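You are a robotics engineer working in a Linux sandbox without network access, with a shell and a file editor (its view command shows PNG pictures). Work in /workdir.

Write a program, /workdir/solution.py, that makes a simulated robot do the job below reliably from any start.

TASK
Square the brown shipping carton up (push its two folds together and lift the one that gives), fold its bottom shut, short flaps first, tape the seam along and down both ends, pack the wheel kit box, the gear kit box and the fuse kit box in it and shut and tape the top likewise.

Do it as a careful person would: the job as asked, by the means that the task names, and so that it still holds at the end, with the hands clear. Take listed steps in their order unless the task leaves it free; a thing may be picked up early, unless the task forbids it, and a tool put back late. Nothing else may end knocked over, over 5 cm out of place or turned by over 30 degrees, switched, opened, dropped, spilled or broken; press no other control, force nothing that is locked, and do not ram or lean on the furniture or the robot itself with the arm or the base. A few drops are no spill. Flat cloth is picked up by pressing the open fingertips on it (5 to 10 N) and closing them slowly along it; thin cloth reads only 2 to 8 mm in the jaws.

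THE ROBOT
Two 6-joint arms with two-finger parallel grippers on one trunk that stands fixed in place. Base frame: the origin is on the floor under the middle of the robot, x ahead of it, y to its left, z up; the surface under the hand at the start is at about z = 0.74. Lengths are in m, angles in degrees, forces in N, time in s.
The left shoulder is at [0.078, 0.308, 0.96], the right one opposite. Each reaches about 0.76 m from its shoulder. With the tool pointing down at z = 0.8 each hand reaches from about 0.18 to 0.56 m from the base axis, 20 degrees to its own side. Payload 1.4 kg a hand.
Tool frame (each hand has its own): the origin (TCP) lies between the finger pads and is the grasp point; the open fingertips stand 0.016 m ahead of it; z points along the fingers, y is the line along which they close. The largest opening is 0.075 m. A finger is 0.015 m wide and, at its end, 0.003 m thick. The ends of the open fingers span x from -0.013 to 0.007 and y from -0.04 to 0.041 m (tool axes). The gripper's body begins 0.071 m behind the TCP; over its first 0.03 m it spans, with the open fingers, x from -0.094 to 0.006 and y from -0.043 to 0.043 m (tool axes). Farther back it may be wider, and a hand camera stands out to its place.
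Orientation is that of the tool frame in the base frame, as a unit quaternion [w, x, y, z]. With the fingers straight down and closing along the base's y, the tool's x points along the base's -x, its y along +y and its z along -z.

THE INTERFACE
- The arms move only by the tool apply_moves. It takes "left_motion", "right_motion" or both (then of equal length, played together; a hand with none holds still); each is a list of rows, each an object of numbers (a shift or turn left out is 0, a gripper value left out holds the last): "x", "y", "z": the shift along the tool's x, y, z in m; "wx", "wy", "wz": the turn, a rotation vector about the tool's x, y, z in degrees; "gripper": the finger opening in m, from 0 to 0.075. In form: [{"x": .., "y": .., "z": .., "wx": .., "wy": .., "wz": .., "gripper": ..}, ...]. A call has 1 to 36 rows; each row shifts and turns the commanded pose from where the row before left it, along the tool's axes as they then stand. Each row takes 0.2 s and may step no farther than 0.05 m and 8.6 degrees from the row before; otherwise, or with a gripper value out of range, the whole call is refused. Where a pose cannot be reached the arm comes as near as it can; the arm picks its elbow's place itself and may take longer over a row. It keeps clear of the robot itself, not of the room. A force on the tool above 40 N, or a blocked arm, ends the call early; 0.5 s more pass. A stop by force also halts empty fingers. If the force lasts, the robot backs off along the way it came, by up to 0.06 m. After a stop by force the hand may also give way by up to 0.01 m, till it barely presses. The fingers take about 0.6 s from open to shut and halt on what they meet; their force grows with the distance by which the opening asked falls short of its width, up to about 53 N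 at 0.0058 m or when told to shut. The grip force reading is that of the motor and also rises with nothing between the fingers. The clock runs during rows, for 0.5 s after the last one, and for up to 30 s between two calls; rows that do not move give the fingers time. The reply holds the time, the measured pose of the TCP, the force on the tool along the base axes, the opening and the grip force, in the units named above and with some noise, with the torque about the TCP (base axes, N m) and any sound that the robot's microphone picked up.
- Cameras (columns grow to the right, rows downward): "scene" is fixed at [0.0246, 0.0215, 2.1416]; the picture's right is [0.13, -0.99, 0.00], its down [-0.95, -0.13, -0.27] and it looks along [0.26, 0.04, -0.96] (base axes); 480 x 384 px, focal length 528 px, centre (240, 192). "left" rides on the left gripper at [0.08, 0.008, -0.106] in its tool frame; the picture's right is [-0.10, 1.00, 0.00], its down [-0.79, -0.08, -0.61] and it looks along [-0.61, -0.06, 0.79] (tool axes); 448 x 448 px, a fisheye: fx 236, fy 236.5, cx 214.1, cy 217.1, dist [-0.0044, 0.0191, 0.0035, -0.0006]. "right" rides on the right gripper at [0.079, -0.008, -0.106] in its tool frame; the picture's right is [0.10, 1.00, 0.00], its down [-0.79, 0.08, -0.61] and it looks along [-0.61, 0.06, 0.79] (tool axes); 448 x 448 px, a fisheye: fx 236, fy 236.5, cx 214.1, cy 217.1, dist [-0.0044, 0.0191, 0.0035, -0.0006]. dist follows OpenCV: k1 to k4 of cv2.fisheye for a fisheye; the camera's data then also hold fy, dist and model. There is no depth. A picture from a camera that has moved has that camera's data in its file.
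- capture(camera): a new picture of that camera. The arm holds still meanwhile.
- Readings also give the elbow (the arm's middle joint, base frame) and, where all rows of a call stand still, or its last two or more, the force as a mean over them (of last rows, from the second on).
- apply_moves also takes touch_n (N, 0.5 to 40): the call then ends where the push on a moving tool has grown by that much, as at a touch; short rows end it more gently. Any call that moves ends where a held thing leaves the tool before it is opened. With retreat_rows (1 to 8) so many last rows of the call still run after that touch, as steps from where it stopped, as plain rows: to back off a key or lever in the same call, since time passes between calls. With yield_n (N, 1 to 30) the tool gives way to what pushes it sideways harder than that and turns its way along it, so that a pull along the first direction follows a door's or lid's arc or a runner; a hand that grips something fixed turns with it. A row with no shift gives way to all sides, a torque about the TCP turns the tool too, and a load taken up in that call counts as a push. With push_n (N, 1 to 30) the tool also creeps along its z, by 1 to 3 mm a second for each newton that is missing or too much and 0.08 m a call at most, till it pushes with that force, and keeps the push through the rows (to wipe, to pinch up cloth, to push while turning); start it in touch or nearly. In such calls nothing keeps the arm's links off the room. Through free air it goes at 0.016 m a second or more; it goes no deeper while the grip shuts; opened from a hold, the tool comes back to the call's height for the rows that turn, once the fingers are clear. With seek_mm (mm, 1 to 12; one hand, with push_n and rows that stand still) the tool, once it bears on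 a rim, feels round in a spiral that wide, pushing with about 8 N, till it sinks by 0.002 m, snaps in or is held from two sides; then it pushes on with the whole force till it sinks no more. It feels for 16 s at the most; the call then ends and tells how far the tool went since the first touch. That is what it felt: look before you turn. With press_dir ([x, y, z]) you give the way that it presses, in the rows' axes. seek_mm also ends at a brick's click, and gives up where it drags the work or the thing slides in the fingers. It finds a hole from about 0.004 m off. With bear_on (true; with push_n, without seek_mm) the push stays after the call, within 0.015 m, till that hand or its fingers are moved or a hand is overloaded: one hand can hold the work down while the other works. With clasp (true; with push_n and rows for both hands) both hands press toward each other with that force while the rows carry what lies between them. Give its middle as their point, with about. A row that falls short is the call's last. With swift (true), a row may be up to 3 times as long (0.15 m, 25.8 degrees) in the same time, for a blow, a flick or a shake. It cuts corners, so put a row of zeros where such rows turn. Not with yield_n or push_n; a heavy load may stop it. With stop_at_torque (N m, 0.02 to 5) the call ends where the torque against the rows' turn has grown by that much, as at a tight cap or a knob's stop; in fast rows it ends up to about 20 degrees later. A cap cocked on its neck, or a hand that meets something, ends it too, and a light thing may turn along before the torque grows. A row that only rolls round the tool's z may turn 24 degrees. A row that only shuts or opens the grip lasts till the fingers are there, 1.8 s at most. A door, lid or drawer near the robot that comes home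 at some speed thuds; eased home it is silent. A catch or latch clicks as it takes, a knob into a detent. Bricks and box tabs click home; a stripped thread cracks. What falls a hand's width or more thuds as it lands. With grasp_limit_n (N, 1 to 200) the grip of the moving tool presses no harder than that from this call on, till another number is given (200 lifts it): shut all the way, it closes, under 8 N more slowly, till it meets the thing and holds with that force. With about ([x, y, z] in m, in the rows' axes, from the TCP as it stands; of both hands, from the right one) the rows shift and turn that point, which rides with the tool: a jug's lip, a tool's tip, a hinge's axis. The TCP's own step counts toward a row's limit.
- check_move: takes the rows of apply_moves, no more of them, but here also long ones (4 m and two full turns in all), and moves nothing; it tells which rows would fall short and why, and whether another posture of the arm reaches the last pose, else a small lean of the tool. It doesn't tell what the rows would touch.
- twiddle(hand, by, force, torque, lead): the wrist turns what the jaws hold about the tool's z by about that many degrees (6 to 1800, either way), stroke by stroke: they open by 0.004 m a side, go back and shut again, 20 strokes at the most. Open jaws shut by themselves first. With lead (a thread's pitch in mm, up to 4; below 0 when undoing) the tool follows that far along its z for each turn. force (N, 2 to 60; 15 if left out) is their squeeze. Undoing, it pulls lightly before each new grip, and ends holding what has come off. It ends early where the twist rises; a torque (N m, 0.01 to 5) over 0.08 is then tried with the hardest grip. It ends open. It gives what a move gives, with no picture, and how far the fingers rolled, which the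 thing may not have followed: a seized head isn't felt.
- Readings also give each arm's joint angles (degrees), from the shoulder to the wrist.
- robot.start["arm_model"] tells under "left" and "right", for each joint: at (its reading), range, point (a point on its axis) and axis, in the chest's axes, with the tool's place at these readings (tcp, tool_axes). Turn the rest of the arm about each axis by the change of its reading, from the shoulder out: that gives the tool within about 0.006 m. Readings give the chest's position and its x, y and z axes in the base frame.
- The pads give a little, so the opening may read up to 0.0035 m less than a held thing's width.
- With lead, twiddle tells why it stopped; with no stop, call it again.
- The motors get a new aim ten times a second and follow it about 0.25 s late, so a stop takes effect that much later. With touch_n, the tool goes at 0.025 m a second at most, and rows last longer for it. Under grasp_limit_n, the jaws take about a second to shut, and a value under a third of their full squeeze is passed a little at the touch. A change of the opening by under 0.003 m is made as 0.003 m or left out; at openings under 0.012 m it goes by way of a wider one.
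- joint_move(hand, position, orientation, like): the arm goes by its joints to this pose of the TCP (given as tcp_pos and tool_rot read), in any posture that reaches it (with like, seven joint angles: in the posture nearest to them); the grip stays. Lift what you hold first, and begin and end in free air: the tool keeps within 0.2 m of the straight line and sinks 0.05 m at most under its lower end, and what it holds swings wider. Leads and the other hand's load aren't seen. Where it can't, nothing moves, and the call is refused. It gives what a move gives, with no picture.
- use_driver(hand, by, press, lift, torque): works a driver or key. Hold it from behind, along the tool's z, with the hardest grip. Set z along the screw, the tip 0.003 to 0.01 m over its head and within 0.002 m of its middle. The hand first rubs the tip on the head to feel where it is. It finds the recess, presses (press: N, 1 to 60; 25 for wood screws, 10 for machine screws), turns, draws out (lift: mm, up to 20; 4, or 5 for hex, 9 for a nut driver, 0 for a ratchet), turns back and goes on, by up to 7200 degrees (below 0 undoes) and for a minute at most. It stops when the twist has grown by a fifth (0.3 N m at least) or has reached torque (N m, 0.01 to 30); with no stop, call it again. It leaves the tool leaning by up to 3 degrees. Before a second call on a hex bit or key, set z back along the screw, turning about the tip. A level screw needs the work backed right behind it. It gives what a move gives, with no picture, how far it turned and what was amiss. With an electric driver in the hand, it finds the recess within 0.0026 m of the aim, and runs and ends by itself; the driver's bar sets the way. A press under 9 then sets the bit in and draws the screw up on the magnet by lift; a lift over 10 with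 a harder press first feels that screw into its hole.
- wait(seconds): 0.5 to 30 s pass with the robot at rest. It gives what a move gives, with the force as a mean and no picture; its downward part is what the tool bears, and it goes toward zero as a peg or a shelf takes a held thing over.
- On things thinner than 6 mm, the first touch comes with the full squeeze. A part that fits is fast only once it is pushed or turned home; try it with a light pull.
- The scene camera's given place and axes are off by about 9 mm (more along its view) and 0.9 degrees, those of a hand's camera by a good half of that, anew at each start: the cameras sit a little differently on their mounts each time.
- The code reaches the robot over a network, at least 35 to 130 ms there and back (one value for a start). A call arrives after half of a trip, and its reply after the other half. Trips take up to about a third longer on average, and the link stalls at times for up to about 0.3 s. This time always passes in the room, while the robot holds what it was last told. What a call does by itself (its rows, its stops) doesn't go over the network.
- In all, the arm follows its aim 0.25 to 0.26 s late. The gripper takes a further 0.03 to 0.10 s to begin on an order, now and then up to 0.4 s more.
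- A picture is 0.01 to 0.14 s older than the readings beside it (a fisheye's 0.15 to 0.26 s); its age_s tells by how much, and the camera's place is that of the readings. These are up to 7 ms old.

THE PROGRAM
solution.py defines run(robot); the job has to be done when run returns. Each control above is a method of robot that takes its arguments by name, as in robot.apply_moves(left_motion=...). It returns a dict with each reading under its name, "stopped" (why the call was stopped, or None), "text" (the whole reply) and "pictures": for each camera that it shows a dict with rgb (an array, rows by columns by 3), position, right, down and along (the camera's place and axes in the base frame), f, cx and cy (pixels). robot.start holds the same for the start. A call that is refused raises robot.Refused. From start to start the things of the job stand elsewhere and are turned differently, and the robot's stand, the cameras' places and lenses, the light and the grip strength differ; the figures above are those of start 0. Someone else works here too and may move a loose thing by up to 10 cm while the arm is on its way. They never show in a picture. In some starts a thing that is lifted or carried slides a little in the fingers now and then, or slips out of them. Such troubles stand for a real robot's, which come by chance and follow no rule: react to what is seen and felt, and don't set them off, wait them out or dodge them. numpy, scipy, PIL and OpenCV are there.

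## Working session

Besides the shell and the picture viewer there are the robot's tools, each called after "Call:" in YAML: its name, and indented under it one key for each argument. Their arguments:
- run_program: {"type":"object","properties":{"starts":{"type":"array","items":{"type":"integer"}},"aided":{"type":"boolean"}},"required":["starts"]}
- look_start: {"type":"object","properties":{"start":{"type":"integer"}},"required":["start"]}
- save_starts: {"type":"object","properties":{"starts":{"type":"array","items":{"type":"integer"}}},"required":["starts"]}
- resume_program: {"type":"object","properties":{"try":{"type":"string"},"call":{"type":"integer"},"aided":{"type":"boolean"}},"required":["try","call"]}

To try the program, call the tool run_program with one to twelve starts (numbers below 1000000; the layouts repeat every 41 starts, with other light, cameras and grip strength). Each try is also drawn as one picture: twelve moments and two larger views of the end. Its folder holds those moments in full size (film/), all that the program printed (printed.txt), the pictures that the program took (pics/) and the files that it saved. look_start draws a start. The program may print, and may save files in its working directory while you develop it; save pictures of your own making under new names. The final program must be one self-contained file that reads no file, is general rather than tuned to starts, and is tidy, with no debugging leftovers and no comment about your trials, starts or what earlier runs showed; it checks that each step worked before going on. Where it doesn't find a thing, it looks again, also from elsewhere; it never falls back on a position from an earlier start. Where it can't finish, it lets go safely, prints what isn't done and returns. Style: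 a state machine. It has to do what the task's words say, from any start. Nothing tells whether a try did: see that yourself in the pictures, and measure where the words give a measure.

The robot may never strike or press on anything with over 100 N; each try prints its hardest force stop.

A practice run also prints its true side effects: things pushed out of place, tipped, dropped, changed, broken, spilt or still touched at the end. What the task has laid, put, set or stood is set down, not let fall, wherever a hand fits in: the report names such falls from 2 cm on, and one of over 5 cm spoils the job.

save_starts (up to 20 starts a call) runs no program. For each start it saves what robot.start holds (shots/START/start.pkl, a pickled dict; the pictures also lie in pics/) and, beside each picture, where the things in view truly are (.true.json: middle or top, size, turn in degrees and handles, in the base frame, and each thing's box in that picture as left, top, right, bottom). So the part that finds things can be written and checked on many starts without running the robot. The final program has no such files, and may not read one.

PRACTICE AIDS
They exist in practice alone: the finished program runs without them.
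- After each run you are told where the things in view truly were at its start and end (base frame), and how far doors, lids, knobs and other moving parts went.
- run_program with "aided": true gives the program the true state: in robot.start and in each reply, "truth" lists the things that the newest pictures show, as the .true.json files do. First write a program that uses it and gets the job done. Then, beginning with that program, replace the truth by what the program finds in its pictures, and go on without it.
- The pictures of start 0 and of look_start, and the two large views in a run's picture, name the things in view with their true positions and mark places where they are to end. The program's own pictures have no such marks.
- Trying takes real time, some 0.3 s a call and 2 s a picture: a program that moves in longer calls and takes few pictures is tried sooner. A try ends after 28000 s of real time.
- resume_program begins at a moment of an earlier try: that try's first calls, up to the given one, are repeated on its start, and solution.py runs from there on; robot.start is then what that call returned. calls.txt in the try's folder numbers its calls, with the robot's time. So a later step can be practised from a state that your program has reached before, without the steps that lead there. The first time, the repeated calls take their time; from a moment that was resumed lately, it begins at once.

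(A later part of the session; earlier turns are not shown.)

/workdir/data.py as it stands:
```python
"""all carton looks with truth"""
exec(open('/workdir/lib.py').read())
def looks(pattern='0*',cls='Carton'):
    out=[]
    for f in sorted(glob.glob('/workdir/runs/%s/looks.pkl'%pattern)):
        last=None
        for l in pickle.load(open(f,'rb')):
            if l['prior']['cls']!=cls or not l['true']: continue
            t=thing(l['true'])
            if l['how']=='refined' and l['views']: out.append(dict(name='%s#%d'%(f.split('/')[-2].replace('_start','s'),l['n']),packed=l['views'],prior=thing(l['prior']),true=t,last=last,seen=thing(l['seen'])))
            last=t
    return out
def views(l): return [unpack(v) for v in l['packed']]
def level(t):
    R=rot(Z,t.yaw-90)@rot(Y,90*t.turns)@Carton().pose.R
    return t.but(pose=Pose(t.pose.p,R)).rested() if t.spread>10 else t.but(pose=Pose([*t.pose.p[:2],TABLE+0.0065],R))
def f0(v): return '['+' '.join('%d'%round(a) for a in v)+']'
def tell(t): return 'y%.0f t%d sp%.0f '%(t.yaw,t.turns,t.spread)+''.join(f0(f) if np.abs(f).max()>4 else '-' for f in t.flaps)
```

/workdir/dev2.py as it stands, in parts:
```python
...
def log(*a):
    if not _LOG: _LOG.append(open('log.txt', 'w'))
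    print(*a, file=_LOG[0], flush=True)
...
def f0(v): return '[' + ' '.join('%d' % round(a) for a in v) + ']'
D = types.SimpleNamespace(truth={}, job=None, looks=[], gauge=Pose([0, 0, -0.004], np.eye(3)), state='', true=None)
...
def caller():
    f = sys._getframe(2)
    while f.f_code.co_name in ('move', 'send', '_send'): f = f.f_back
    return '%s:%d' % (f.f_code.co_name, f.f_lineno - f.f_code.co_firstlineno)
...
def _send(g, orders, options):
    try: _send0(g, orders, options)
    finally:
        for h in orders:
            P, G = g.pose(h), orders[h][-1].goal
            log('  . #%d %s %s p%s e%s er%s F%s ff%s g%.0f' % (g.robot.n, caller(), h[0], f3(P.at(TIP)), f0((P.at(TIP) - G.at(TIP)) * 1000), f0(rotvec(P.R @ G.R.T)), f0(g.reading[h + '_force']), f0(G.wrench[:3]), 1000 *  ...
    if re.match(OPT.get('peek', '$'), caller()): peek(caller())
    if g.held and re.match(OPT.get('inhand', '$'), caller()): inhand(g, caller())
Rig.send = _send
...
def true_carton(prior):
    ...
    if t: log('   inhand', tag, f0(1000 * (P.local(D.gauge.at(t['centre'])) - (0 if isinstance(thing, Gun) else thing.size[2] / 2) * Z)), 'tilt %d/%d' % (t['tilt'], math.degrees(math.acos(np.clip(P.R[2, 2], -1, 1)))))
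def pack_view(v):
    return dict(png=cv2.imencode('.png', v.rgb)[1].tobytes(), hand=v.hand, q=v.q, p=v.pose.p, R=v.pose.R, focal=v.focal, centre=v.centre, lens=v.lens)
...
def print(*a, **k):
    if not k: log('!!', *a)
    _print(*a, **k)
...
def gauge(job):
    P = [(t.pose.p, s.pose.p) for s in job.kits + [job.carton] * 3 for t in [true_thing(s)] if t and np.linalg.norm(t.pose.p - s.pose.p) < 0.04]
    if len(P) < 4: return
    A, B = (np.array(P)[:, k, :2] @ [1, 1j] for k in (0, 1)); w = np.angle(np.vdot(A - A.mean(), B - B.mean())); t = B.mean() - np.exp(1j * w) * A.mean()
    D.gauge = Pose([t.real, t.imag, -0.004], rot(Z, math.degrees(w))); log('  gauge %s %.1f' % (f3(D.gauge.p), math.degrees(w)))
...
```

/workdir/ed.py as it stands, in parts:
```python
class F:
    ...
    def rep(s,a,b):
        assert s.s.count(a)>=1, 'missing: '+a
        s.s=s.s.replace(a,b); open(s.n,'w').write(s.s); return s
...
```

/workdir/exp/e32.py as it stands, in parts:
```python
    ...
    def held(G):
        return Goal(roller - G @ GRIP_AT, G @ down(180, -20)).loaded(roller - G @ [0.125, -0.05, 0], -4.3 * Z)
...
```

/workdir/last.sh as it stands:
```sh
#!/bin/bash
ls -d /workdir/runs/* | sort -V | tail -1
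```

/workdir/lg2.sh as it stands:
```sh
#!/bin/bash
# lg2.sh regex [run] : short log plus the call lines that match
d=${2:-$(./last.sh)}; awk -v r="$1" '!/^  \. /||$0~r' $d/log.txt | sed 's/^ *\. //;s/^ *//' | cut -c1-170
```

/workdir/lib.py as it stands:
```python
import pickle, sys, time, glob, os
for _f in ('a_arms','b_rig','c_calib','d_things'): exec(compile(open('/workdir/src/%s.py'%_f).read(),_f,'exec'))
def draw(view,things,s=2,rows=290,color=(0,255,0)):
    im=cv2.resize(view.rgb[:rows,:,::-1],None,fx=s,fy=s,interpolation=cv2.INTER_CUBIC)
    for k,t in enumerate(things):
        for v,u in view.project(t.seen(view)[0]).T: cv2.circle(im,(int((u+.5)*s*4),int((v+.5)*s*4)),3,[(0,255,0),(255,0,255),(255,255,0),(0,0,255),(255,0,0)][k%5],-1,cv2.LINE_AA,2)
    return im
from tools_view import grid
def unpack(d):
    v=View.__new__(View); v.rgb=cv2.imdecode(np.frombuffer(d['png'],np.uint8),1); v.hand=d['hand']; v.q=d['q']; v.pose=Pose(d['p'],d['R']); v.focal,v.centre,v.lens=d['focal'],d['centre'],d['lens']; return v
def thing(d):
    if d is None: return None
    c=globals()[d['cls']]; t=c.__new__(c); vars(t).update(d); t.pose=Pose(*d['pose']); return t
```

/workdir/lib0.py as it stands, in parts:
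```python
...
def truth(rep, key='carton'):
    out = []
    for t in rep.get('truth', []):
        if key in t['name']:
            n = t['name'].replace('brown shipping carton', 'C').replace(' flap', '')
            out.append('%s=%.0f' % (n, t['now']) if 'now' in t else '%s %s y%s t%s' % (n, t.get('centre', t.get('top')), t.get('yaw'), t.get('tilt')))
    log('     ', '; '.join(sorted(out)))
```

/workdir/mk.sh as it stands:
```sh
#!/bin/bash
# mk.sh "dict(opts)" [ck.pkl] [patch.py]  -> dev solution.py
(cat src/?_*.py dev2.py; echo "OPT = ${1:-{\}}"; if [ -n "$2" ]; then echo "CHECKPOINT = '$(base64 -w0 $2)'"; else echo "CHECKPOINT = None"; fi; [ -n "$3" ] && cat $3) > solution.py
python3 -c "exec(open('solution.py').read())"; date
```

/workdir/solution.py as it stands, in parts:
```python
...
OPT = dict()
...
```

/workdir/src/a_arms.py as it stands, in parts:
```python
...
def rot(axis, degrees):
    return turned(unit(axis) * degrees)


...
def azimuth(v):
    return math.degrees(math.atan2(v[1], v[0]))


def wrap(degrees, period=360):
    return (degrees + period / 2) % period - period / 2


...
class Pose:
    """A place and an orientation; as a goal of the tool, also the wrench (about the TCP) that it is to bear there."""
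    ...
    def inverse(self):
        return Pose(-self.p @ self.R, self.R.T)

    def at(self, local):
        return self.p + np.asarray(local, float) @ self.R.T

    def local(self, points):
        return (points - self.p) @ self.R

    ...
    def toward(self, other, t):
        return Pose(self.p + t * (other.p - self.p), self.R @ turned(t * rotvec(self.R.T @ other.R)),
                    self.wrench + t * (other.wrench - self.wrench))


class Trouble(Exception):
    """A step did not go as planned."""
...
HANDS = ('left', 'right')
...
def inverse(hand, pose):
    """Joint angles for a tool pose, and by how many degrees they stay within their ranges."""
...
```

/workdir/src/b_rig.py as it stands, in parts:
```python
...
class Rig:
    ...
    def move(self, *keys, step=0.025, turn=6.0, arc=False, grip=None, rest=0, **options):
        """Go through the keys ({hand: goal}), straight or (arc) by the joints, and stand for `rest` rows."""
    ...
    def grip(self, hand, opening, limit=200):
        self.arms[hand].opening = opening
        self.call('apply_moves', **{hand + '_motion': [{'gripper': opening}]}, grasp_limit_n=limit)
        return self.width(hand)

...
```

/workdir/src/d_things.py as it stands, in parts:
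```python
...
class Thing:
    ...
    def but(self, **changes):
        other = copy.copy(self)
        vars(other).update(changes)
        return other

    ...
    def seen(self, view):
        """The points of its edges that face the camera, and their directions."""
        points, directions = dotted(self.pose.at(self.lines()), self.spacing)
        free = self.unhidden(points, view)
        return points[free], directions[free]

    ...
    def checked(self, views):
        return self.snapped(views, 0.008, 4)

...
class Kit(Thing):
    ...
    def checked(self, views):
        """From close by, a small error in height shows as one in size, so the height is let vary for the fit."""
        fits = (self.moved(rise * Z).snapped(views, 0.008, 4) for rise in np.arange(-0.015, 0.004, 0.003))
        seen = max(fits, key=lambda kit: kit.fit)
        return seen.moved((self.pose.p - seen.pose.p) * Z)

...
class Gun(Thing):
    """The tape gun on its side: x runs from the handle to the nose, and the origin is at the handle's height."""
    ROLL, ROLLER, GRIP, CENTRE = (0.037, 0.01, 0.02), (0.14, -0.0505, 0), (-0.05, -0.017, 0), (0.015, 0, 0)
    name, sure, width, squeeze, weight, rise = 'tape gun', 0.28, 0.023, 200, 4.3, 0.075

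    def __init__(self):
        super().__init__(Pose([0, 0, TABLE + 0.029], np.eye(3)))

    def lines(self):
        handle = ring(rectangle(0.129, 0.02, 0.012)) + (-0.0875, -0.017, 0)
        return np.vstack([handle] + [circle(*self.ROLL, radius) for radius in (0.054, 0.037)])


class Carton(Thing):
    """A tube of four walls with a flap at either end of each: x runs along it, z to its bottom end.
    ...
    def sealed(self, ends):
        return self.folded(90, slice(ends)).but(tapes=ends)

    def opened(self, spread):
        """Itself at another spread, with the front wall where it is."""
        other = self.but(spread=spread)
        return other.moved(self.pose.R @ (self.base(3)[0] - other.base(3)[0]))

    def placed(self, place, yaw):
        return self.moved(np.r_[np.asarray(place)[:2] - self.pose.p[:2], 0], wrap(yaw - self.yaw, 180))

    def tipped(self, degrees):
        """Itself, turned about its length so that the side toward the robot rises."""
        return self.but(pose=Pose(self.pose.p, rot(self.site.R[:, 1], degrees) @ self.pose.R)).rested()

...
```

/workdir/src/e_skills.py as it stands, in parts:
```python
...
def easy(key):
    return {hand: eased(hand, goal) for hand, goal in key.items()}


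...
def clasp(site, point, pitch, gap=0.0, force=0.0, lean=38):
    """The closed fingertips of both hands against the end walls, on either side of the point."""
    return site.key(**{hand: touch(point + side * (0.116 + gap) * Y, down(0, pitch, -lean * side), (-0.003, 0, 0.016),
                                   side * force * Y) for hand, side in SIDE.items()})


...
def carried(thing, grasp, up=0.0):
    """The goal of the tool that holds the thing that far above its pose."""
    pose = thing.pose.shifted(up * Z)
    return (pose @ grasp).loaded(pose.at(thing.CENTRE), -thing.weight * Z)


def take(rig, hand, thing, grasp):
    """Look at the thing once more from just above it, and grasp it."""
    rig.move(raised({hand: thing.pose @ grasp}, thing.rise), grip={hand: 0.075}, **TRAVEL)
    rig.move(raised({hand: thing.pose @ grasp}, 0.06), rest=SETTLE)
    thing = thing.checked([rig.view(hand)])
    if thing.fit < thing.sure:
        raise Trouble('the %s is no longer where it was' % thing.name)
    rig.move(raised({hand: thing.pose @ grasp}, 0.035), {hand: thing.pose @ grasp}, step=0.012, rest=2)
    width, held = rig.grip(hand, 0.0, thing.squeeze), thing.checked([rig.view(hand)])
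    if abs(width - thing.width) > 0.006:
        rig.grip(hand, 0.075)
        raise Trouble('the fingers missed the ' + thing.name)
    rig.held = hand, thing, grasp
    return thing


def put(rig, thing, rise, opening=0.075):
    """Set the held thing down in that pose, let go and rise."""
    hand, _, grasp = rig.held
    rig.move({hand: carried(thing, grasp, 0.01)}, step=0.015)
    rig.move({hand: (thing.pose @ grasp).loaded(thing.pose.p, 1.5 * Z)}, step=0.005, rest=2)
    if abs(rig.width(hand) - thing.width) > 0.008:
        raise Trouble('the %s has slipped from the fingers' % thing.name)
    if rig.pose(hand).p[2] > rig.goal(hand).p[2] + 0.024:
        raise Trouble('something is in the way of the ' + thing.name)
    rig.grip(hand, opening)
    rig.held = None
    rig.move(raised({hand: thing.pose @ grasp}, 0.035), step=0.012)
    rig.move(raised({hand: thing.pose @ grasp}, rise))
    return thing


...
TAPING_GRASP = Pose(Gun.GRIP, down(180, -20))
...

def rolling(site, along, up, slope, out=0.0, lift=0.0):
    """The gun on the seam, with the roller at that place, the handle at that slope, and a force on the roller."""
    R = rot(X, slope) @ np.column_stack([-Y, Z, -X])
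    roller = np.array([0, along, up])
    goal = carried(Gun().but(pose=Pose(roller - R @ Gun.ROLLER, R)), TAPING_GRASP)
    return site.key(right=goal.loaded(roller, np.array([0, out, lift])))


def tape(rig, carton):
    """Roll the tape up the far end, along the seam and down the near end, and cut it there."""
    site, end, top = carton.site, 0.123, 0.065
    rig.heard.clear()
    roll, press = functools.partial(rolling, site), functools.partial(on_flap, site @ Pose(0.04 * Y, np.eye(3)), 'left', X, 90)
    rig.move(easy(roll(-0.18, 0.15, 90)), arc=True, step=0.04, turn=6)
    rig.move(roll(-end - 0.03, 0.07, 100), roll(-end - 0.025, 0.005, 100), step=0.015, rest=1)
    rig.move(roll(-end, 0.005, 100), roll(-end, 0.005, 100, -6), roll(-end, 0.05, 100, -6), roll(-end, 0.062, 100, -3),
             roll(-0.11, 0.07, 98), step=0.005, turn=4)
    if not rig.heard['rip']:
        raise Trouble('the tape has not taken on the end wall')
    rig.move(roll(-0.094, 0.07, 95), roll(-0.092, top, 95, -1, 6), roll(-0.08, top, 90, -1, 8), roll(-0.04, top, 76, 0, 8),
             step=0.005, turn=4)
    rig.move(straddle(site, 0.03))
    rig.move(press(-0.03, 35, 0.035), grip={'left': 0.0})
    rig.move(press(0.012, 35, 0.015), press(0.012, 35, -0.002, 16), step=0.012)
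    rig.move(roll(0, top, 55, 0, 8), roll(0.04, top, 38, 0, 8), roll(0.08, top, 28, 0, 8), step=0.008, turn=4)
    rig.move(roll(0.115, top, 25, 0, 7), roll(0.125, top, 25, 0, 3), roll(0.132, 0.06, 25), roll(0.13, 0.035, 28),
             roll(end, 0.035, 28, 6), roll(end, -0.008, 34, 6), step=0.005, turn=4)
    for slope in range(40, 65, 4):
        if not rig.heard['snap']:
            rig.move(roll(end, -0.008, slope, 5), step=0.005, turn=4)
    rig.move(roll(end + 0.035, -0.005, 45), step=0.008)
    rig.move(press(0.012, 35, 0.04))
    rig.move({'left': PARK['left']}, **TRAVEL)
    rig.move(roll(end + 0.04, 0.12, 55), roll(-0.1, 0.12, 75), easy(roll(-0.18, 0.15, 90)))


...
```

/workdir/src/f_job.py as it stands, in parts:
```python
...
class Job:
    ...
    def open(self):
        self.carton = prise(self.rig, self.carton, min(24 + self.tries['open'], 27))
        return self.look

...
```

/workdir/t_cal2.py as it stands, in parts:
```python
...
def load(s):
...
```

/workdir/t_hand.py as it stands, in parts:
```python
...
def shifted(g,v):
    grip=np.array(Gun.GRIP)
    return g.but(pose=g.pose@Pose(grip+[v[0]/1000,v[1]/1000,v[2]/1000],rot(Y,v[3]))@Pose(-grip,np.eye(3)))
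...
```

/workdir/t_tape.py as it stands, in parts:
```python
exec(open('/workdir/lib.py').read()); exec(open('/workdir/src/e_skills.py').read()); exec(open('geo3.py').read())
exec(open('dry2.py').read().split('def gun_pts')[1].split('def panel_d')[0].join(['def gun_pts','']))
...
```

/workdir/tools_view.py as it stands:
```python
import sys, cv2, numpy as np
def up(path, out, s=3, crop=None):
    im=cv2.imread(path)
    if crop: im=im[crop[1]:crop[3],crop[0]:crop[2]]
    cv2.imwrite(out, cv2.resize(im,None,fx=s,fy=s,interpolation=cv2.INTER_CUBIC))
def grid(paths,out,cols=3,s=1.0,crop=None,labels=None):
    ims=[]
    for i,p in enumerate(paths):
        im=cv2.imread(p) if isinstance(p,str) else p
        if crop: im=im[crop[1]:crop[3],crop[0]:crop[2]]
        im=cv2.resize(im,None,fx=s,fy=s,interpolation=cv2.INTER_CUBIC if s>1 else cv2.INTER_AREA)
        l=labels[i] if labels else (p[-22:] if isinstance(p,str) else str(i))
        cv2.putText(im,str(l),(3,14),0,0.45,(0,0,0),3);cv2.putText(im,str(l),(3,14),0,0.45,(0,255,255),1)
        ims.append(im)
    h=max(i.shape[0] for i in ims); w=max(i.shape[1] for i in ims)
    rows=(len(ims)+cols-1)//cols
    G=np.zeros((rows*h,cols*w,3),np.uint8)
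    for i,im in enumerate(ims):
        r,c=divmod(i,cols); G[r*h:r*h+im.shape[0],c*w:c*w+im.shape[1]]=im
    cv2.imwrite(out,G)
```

View /workdir/v/a.png

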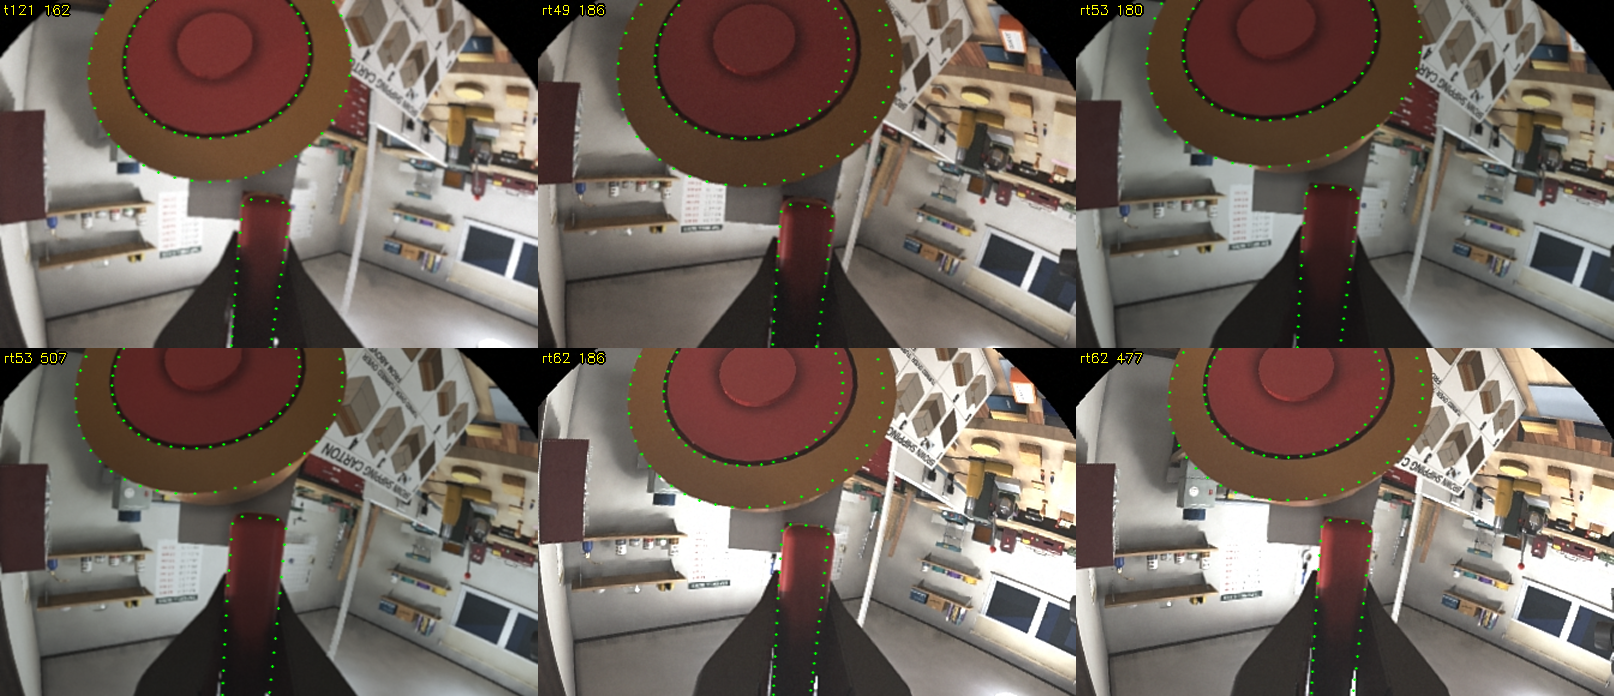

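```bash
cd /workdir && export OMP_NUM_THREADS=1 && cat ed.py
python3 - <<'E'
exec(open('ed.py').read())
f=F('src/e_skills.py')
f.rep("""    width, held = rig.grip(hand, 0.0, thing.squeeze), thing.checked([rig.view(hand)])
    if abs(width - thing.width) > 0.006:""","""    if abs(rig.grip(hand, 0.0, thing.squeeze) - thing.width) > 0.006:""")
f.rep('''def put(rig, thing, rise, opening=0.075):''','''def grasp_seen(rig):
    """The grasp as the hand's own picture shows it, since things settle and slide in the fingers."""
    hand, thing, grasp = rig.held
    view, pose = rig.view(hand), rig.pose(hand) @ grasp.inverse()
    slips = np.mgrid[-14:15, -4:5, -22:13].reshape(3, -1).T / 1000
    support = view.support(*thing.but(pose=pose).seen(view), (slips @ pose.R.T)[:, None], rough=True).mean(1)
    if support.max() < 0.04:
        raise Trouble('the %s has slipped in the fingers' % thing.name)
    return grasp.shifted(-slips[support.argmax()])


def put(rig, thing, rise, opening=0.075):''')
f.rep('''def rolling(site, along, up, slope, out=0.0, lift=0.0):
    """The gun on the seam, with the roller at that place, the handle at that slope, and a force on the roller."""
    R = rot(X, slope) @ np.column_stack([-Y, Z, -X])
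    roller = np.array([0, along, up])
    goal = carried(Gun().but(pose=Pose(roller - R @ Gun.ROLLER, R)), TAPING_GRASP)''','''def rolling(site, grasp, along, up, slope, out=0.0, lift=0.0):
    """The gun on the seam, with the roller at that place, the handle at that slope, and a force on the roller.

    Held out level, the hand stands a little higher and points a little higher than it reads.
    """
    R = rot(Y, 4) @ rot(X, slope) @ np.column_stack([-Y, Z, -X])
    roller = np.array([-0.008, along, up - 0.006])
    goal = carried(Gun().but(pose=Pose(roller - R @ Gun.ROLLER, R)), grasp)''')
f.rep('''    roll, press = functools.partial(rolling, site), functools.partial(on_flap, site @ Pose(0.04 * Y, np.eye(3)), 'left', X, 90)
    rig.move(easy(roll(-0.18, 0.15, 90)), arc=True, step=0.04, turn=6)
''','''    rig.move(easy(rolling(site, TAPING_GRASP, -0.18, 0.15, 90)), arc=True, step=0.04, turn=6)
    roll = functools.partial(rolling, site, grasp_seen(rig))
    press = functools.partial(on_flap, site @ Pose(0.04 * Y, np.eye(3)), 'left', X, 90)
''')
f=F('src/d_things.py')
f.rep("(0.14, -0.0505, 0), (-0.05","(0.14, -0.0505, -0.002), (-0.05")
f=F('dev2.py')
f.rep("def pack_view(v):",'''def roller(g, tag):
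    from scipy.optimize import least_squares
    g.robot.capture(camera='scene'); t = D.truth.get('red tape gun'); c = true_carton(D.true or D.job.carton); D.true = c or D.true
    if not t or not c: return log('   roller', tag, 'unseen')
    site = D.job.carton.site; P = g.pose('right') @ getattr(D, 'grasp', TAPING_GRASP).inverse(); R = lambda v: rot(Z, v[0]) @ rot(site.R[:, 1], v[1]) @ P.R
    v = least_squares(lambda v: [math.degrees(math.acos(R(v)[2, 2])) - t['tilt'], np.hypot(*R(v)[:2, 0]) * wrap(azimuth(R(v)[:, 0]) - t['yaw'] - azimuth(D.gauge.R[:, 0])), 0.1 * v[0]], [0.1, 0.1]).x
    T = Pose(D.gauge.at(t['centre']), R(v)); cs = c.site
    log('   roller', tag, 'true', f0(1000 * cs.local(T.at(Gun.ROLLER))), 'est', f0(1000 * site.local(P.at(Gun.ROLLER))), 'axis', f0(np.degrees(T.R[:, 2] @ cs.R)[1:]), 'car', f0(1000 * site.local(cs.p)), '%.0f' % wrap(c.yaw - D.job.carton.yaw, 180))
_gs = grasp_seen
def grasp_seen(rig):
    D.grasp = _gs(rig); log('   slip', f0(1000 * (rig.held[2].p - D.grasp.p))); return D.grasp
def pack_view(v):''')
f.rep("    if g.held and re.match(OPT.get('inhand'","    if re.match(OPT.get('roller', '$'), caller()): roller(g, caller())\n    if g.held and re.match(OPT.get('inhand'")
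E
cat > t_hand2.py <<'E'
exec(open('/workdir/data.py').read())
for f in sorted(glob.glob('/workdir/runs/%s*/looks.pkl'%sys.argv[1])):
    for l in pickle.load(open(f,'rb')):
        if l['how']!='inhand' or l['prior']['cls']!='Gun': continue
        view=unpack(l['views'][0]); g=thing(l['prior']); t=l['truth']; t0=time.time()
        slips = np.mgrid[-14:15, -4:5, -22:13].reshape(3, -1).T / 1000
        support = view.support(*g.seen(view), (slips @ g.pose.R.T)[:, None], rough=True).mean(1)
        far=np.linalg.norm(slips-slips[support.argmax()],axis=1)>0.006
        print(f.split('/')[-2][-4:],l['n'],f0(1000*slips[support.argmax()]),'%.3f %.3f'%(support.max(),support[far].max()),'%.1fs'%(time.time()-t0))
E
python3 t_hand2.py 068 | paste - - ; grep -n "def tape" -A32 src/e_skills.py | cut -c1-60 | awk '{print NR-1": "$0}' | grep -E 'rig.move'
```

```text
class F:
    def __init__(s,name): s.n='/workdir/'+name; s.s=open(s.n).read()
    def rep(s,a,b):
        assert s.s.count(a)>=1, 'missing: '+a
        s.s=s.s.replace(a,b); open(s.n,'w').write(s.s); return s
    def cut(s,a,b,new):
        i=s.s.index(a); j=s.s.index(b,i+1) if b else len(s.s); s.s=s.s[:i]+new+s.s[j:]; open(s.n,'w').write(s.s); return s
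t121 162 [2 1 -6] 0.274 0.153 0.5s	t121 182 [5 -2 -4] 0.241 0.159 0.4s
t142 170 [0 1 -3] 0.263 0.150 0.4s	t142 187 [-1 -3 -2] 0.265 0.148 0.4s
rt49 169 [3 0 0] 0.245 0.131 0.4s	rt49 186 [4 -3 1] 0.219 0.155 0.4s
rt49 466 [5 1 0] 0.228 0.129 0.4s	rt49 479 [7 -3 2] 0.198 0.136 0.4s
rt53 163 [1 0 -1] 0.231 0.146 0.4s	rt53 180 [6 -1 2] 0.223 0.142 0.4s
rt53 458 [4 1 -6] 0.229 0.164 0.4s	rt53 494 [7 1 -2] 0.243 0.147 0.4s
rt53 507 [14 -2 1] 0.230 0.144 0.4s	rt62 169 [1 2 0] 0.248 0.138 0.4s
rt62 186 [10 -4 2] 0.183 0.134 0.4s	rt62 464 [3 1 -3] 0.261 0.151 0.4s
rt62 477 [12 -3 1] 0.201 0.150 0.4s	rt64 179 [0 -1 -9] 0.293 0.170 0.4s
rt64 209 [-1 -1 -6] 0.296 0.170 0.4s	rt64 246 [0 -1 -15] 0.275 0.192 0.4s
rt64 276 [-1 0 -7] 0.279 0.197 0.4s	rt64 306 [0 0 -7] 0.297 0.168 0.4s
rt64 350 [1 0 -3] 0.283 0.151 0.4s	rt64 367 [4 -3 -2] 0.249 0.149 0.4s
rt78 177 [1 1 -4] 0.274 0.152 0.4s	rt78 194 [3 -3 -2] 0.247 0.150 0.4s
rt78 490 [-2 1 -4] 0.280 0.139 0.4s	rt78 504 [1 -2 -3] 0.254 0.137 0.4s
rt80 163 [4 0 -8] 0.252 0.168 0.4s	rt80 180 [7 -4 -6] 0.238 0.171 0.4s
rt80 458 [1 1 -4] 0.265 0.167 0.4s	rt80 472 [4 -3 -2] 0.232 0.162 0.4s
4: 357-    rig.move(easy(rolling(site, TAPING_GRASP, -0.18, 0.1
7: 360-    rig.move(roll(-end - 0.03, 0.07, 100), roll(-end - 0
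8: 361-    rig.move(roll(-end, 0.005, 100), roll(-end, 0.005, 1
12: 365-    rig.move(roll(-0.094, 0.07, 95), roll(-0.092, top, 9
14: 367-    rig.move(straddle(site, 0.03))
15: 368-    rig.move(press(-0.03, 35, 0.035), grip={'left': 0.0}
16: 369-    rig.move(press(0.012, 35, 0.015), press(0.012, 35, -
17: 370-    rig.move(roll(0, top, 55, 0, 8), roll(0.04, top, 38,
18: 371-    rig.move(roll(0.115, top, 25, 0, 7), roll(0.125, top
22: 375-            rig.move(roll(end, -0.008, slope, 5), step=0
23: 376-    rig.move(roll(end + 0.035, -0.005, 45), step=0.008)
24: 377-    rig.move(press(0.012, 35, 0.04))
25: 378-    rig.move({'left': PARK['left']}, **TRAVEL)
26: 379-    rig.move(roll(end + 0.04, 0.12, 55), roll(-0.1, 0.12
```

```bash
cd /workdir && sed -i 's/support.max() < 0.04/support.max() < 0.12/' src/e_skills.py && ./mk.sh "dict(roller='tape:(7|8|12|17|18)\$', stop='state==\"put_back\"')" runs/068_start64/ck_151.pkl && sed -i 's/100, -6)/100, -3.5)/g; s/0.062, 100, -3)/0.062, 100, -2)/; s/28, 6)/28, 3.5)/; s/34, 6)/34, 3.5)/; s/slope, 5)/slope, 3.5)/' solution.py && grep -n '3\.5)' solution.py | tail -4
```

```text
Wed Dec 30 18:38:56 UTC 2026
1075:    rig.move(straddle(carton.site, 0.004, 13.5), grip={'left': 0.052}, rest=2)
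1186:    rig.move(roll(-end, 0.005, 100), roll(-end, 0.005, 100, -3.5), roll(-end, 0.05, 100, -3.5), roll(-end, 0.062, 100, -2),
1197:             roll(end, 0.035, 28, 3.5), roll(end, -0.008, 34, 3.5), step=0.005, turn=4)
1200:            rig.move(roll(end, -0.008, slope, 3.5), step=0.005, turn=4)
```

Call:
resume_program:
  try: "068_start64"
  call: 151
  aided: true

```text
start 64: the program ran to its end; ended at 493 s after 62 calls; force stops 0; side effects: none; picture: runs/070_start64/film.png
truly, at the start (base frame, m): brown shipping carton middle [0.435, -0.259, 0.742], turned -73.0 degrees; wheel kit box middle [0.475, 0.085, 0.765], turned -90.0 degrees; brown shipping carton inside top [0.392, -0.272, 0.818], turned -73.0 degrees; gear kit box middle [0.567, 0.085, 0.768], turned -90.0 degrees; fuse kit box middle [0.387, 0.085, 0.762], turned -90.0 degrees; oak board middle [0.4, 0.34, 0.865], turned -90.0 degrees; brown shipping carton left bottom flap middle [0.343, -0.25, 0.748], turned to 0.0 degrees (shut 90.0, open 0.0); brown shipping carton front bottom flap middle [0.35, -0.285, 0.742], turned to 0.0 degrees (shut 90.0, open 0.0); battery lead middle [0.494, 0.523, 0.854], turned -90.0 degrees; brown shipping carton left wall middle [0.425, -0.225, 0.748], turned to 2.0 degrees (shut 90.0, open 0.0); battery lead middle [0.53, 0.523, 0.854], turned -90.0 degrees; sanding block middle [0.56, 0.3, 0.865], turned -90.0 degrees; brown shipping carton back bottom flap middle [0.393, -0.428, 0.751], turned to 0.0 degrees (shut 90.0, open 0.0); brown shipping carton left top flap middle [0.506, -0.201, 0.748], turned to 0.0 degrees (shut 90.0, open 0.0); brown shipping carton back wall middle [0.478, -0.403, 0.751], turned to 178.0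 degrees (shut 90.0, open 0.0); brown shipping carton front top flap middle [0.52, -0.233, 0.742], turned to 0.0 degrees (shut 90.0, open 0.0)
truly, at the end (base frame, m): brown shipping carton middle [0.389, -0.191, 0.866], turned -51.0 degrees; wheel kit box middle [0.475, 0.085, 0.765], turned -90.0 degrees; brown shipping carton inside top [0.449, -0.143, 0.911], turned -51.0 degrees; gear kit box middle [0.567, 0.085, 0.768], turned -90.0 degrees; fuse kit box middle [0.387, 0.085, 0.762], turned -90.0 degrees; brown shipping carton right bottom flap middle [0.499, -0.202, 0.908], turned to 97.3 degrees (shut 90.0, open 0.0); brown shipping carton front bottom flap middle [0.419, -0.167, 0.917], turned to 90.5 degrees (shut 90.0, open 0.0); brown shipping carton right wall middle [0.521, -0.232, 0.866], turned to 87.4 degrees (shut 90.0, open 0.0); brown shipping carton back bottom flap middle [0.483, -0.124, 0.917], turned to 90.5 degrees (shut 90.0, open 0.0); brown shipping carton left bottom flap middle [0.404, -0.088, 0.908], turned to 98.2 degrees (shut 90.0, open 0.0); brown shipping carton left wall middle [0.381, -0.058, 0.866], turned to 87.4 degrees (shut 90.0, open 0.0); brown shipping carton back wall middle [0.513, -0.1, 0.866], turned to 92.6 degrees (shut 90.0, open 0.0); brown shipping carton right top flap middle [0.521, -0.233, 0.782], turned to 0.0 degrees (shut 90.0, open 0.0); brown shipping carton front top flap middle [0.39, -0.19, 0.778], turned to 1.2 degrees (shut 90.0, open 0.0); brown shipping carton left top flap middle [0.381, -0.058, 0.782], turned to -0.0 degrees (shut 90.0, open 0.0); brown shipping carton back top flap middle [0.513, -0.1, 0.778], turned to 0.2 degrees (shut 90.0, open 0.0)
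truly, parts that move: brown shipping carton left bottom flap turns from 90 (shut) to 0 (open) degrees: 0 at the start, 0 to 98.2 on the way, 98.2 at the end; brown shipping carton front bottom flap turns from 90 (shut) to 0 (open) degrees: 0 at the start, 0 to 90.5 on the way, 90.5 at the end; brown shipping carton left wall turns from 90 (shut) to 0 (open) degrees: 2 at the start, 2 to 87.5 on the way, 87.4 at the end; brown shipping carton back bottom flap turns from 90 (shut) to 0 (open) degrees: 0 at the start, 0 to 90.5 on the way, 90.5 at the end; brown shipping carton left top flap turns from 90 (shut) to 0 (open) degrees: 0 at the start, 0 to 0 on the way, -0 at the end; brown shipping carton back wall turns from 90 (shut) to 0 (open) degrees: 178 at the start, 92.6 to 178 on the way, 92.6 at the end; brown shipping carton front top flap turns from 90 (shut) to 0 (open) degrees: 0 at the start, 0 to 1.2 on the way, 1.2 at the end; brown shipping carton right bottom flap turns from 90 (shut) to 0 (open) degrees: 97.3 at the start, 97.3 to 97.3 on the way, 97.3 at the end
```

```bash
cd /workdir; ./lg2.sh 'tape:(8|12|16|17|18|22) ' | cut -c1-130
```

```text
== fold_long #151 t356
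== tape #151 t356
r tap [0.503 -0.617 0.765] y8 e[-2 3] -0 fit0.68
c tap [0.503 -0.617 0.765] y8 e[-3 1] -0 fit0.62
r tap [0.482 -0.601 0.765] y23 e[3 1] 0 fit0.71
c tap [0.482 -0.601 0.765] y23 e[1 1] -0 fit0.75
slip [1 -1 -7]
roller tape:7 true [-1 -144 11] est [-12 -145 -2] axis [1 1] car [-1 0 -1] -0
>> #180 rrip
#180 tape:8 r p[0.551 -0.265 1.107] e[-3 1 2] er[0 1 0] F[8 -3 2] ff[0 0 -4] g22
roller tape:8 true [-2 -104 78] est [-11 -104 67] axis [0 1] car [-1 0 -1] -0
>> #182 rrrip
#182 tape:12 r p[0.468 -0.160 1.110] e[3 -3 0] er[-1 -1 0] F[5 -1 5] ff[0 0 4] g22
roller tape:12 true [-4 -46 65] est [-8 -49 59] axis [-1 1] car [-1 0 -1] -1
#186 tape:16 l p[0.428 -0.030 0.916] e[-8 4 -2] er[0 3 -2] F[0 3 24] ff[0 0 16] g0
>> #187 rrrrip
#187 tape:17 r p[0.301 0.034 1.040] e[1 -5 1] er[-1 -1 -1] F[0 -6 3] ff[0 0 4] g22
roller tape:17 true [-9 77 65] est [-14 73 63] axis [0 1] car [-2 0 -1] -1
>> #189 rrip
#189 tape:18 r p[0.281 0.064 0.987] e[-1 1 5] er[0 0 0] F[-2 8 -4] ff[-2 3 -4] g22
roller tape:18 true [1 128 -4] est [-6 124 -9] axis [-1 0] car [-1 -1 -1] 0
#191 tape:22 r p[0.291 0.054 0.998] e[-1 1 4] er[1 0 0] F[-2 8 -4] ff[-2 3 -4] g22
#192 tape:22 r p[0.298 0.046 1.007] e[-1 1 4] er[1 0 0] F[-2 8 -5] ff[-2 3 -4] g22
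>> #193 snap
#193 tape:22 r p[0.305 0.037 1.013] e[-1 1 3] er[0 0 0] F[-3 8 -5] ff[-2 3 -4] g22
#198 tape:12 r p[0.447 -0.603 0.958] e[-1 0 8] er[-1 0 2] F[0 -1 0] ff[0 0 -4] g22
roller tape:12 true [-119 -444 103] est [-113 -444 101] axis [1 57] car [-2 -1 -2] 0
== inspect #205 t474
r car [0.437 -0.143 0.862] y129 t1 sp87 [98 90 97 90]- e[1 2] 1 s1 f[-8 1 -7 -1] fit0.38
tape [0.243 0.243 0.118 0.135] {'rip': 11, 'snap': 1}
== put_back #213 t493
== end #213 t493
```

```bash
cd /workdir && export OMP_NUM_THREADS=1 && python3 - <<'E'
from tools_view import grid
import glob
P=sorted(glob.glob('runs/070_start64/pics/*.png'))[-2:]
grid(P,'v/a.png',2,s=2.6,crop=(110,0,370,220))
E
```

```text
(no output)
```

View /workdir/v/a.png

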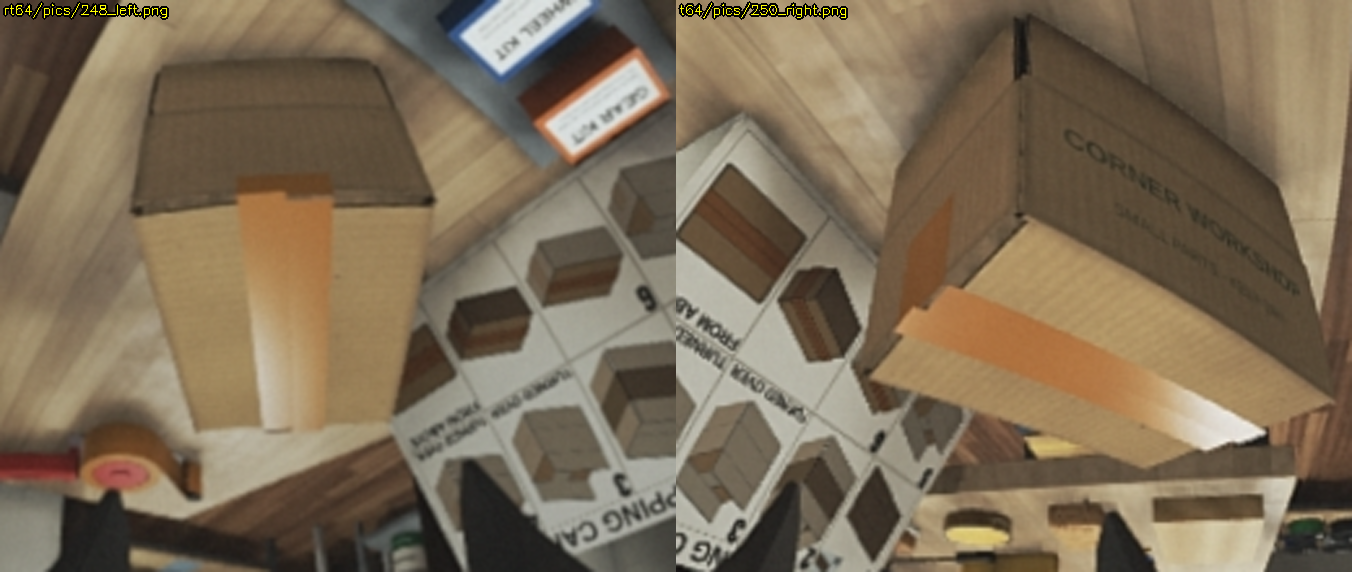

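```bash
cd /workdir && export OMP_NUM_THREADS=1 && python3 - <<'E'
exec(open('ed.py').read())
f=F('src/e_skills.py')
f.rep('''    rig.move(roll(-end - 0.03, 0.07, 100), roll(-end - 0.025, 0.005, 100), step=0.015, rest=1)
    rig.move(roll(-end, 0.005, 100), roll(-end, 0.005, 100, -6), roll(-end, 0.05, 100, -6), roll(-end, 0.062, 100, -3),
             roll(-0.11, 0.07, 98), step=0.005, turn=4)
    if not rig.heard['rip']:
        raise Trouble('the tape has not taken on the end wall')
    rig.move(roll(-0.094, 0.07, 95),''','''    rig.move(roll(-end - 0.03, 0.07, 100), roll(-end - 0.025, -0.005, 100), step=0.015, rest=1)
    rig.move(roll(-end, -0.005, 100), roll(-end, -0.005, 100, -5.5), roll(-end, 0.045, 100, -5.5),
             roll(-end, 0.057, 100, -2.5), roll(-0.11, 0.066, 98), step=0.005, turn=4)
    if not rig.heard['rip']:
        raise Trouble('the tape has not taken on the end wall')
    rig.move(roll(-0.094, 0.066, 95),''')
f.rep("site @ Pose(0.04 * Y, np.eye(3))","site @ Pose((-0.006, 0.034, 0), np.eye(3))")
E
cat > t_shift.py <<'E'
exec(open('/workdir/lib.py').read()); exec(open('/workdir/src/e_skills.py').read())
c0=Carton().opened(88).tipped(90).sealed(1)
for x,y,yaw in [(0.44,-0.145,128),(0.493,-0.188,141),(0.52,-0.19,141),(0.54,-0.2,135),(0.5,-0.22,150),(0.56,-0.1,110),(0.56,-0.1,90)]:
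    c=c0.placed((x,y),yaw); after=c.placed((0.39,-0.05),90)
    sites=[c.site.toward(after.site,t) for t in np.linspace(0,1,5)]
    for px,pz,lean in [(-0.035,0,26),(-0.055,0,26),(-0.035,0.025,18),(-0.05,0.025,10)]:
        out=[]
        for hand in HANDS:
            out.append(max((round(min(inverse(hand,clasp(s,np.array([px,0,pz]),p,0.02,0,lean)[hand])[1] for s in sites)),p) for p in range(-10,91,5)))
        print((x,y,yaw),px,pz,lean,out)
E
python3 t_shift.py
```

```text
(0.44, -0.145, 128) -0.035 0 26 [(33, 35), (27, 35)]
(0.44, -0.145, 128) -0.055 0 26 [(29, 35), (24, 35)]
(0.44, -0.145, 128) -0.035 0.025 18 [(31, 5), (33, 35)]
(0.44, -0.145, 128) -0.05 0.025 10 [(29, 0), (37, 30)]
(0.493, -0.188, 141) -0.035 0 26 [(16, 25), (-15, 65)]
(0.493, -0.188, 141) -0.055 0 26 [(13, 30), (-15, 60)]
(0.493, -0.188, 141) -0.035 0.025 18 [(15, 5), (13, 55)]
(0.493, -0.188, 141) -0.05 0.025 10 [(15, -10), (23, 45)]
(0.52, -0.19, 141) -0.035 0 26 [(19, 35), (-33, 70)]
(0.52, -0.19, 141) -0.055 0 26 [(16, 35), (-31, 65)]
(0.52, -0.19, 141) -0.035 0.025 18 [(17, 10), (3, 65)]
(0.52, -0.19, 141) -0.05 0.025 10 [(15, -10), (18, 50)]
(0.54, -0.2, 135) -0.035 0 26 [(30, 35), (-15, 75)]
(0.54, -0.2, 135) -0.055 0 26 [(27, 35), (-15, 75)]
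(0.54, -0.2, 135) -0.035 0.025 18 [(23, -5), (8, 60)]
(0.54, -0.2, 135) -0.05 0.025 10 [(-15, 10), (19, 45)]
(0.5, -0.22, 150) -0.035 0 26 [(2, 15), (-78, 60)]
(0.5, -0.22, 150) -0.055 0 26 [(0, 15), (-76, 55)]
(0.5, -0.22, 150) -0.035 0.025 18 [(2, 0), (-42, 65)]
(0.5, -0.22, 150) -0.05 0.025 10 [(2, -10), (-1, 65)]
(0.56, -0.1, 110) -0.035 0 26 [(53, 15), (30, 30)]
(0.56, -0.1, 110) -0.055 0 26 [(53, 10), (29, 30)]
(0.56, -0.1, 110) -0.035 0.025 18 [(50, 25), (35, 30)]
(0.56, -0.1, 110) -0.05 0.025 10 [(48, 30), (37, 30)]
(0.56, -0.1, 90) -0.035 0 26 [(43, 25), (43, 20)]
(0.56, -0.1, 90) -0.055 0 26 [(43, 20), (40, 15)]
(0.56, -0.1, 90) -0.035 0.025 18 [(46, 30), (43, 25)]
(0.56, -0.1, 90) -0.05 0.025 10 [(48, 30), (43, 20)]
```

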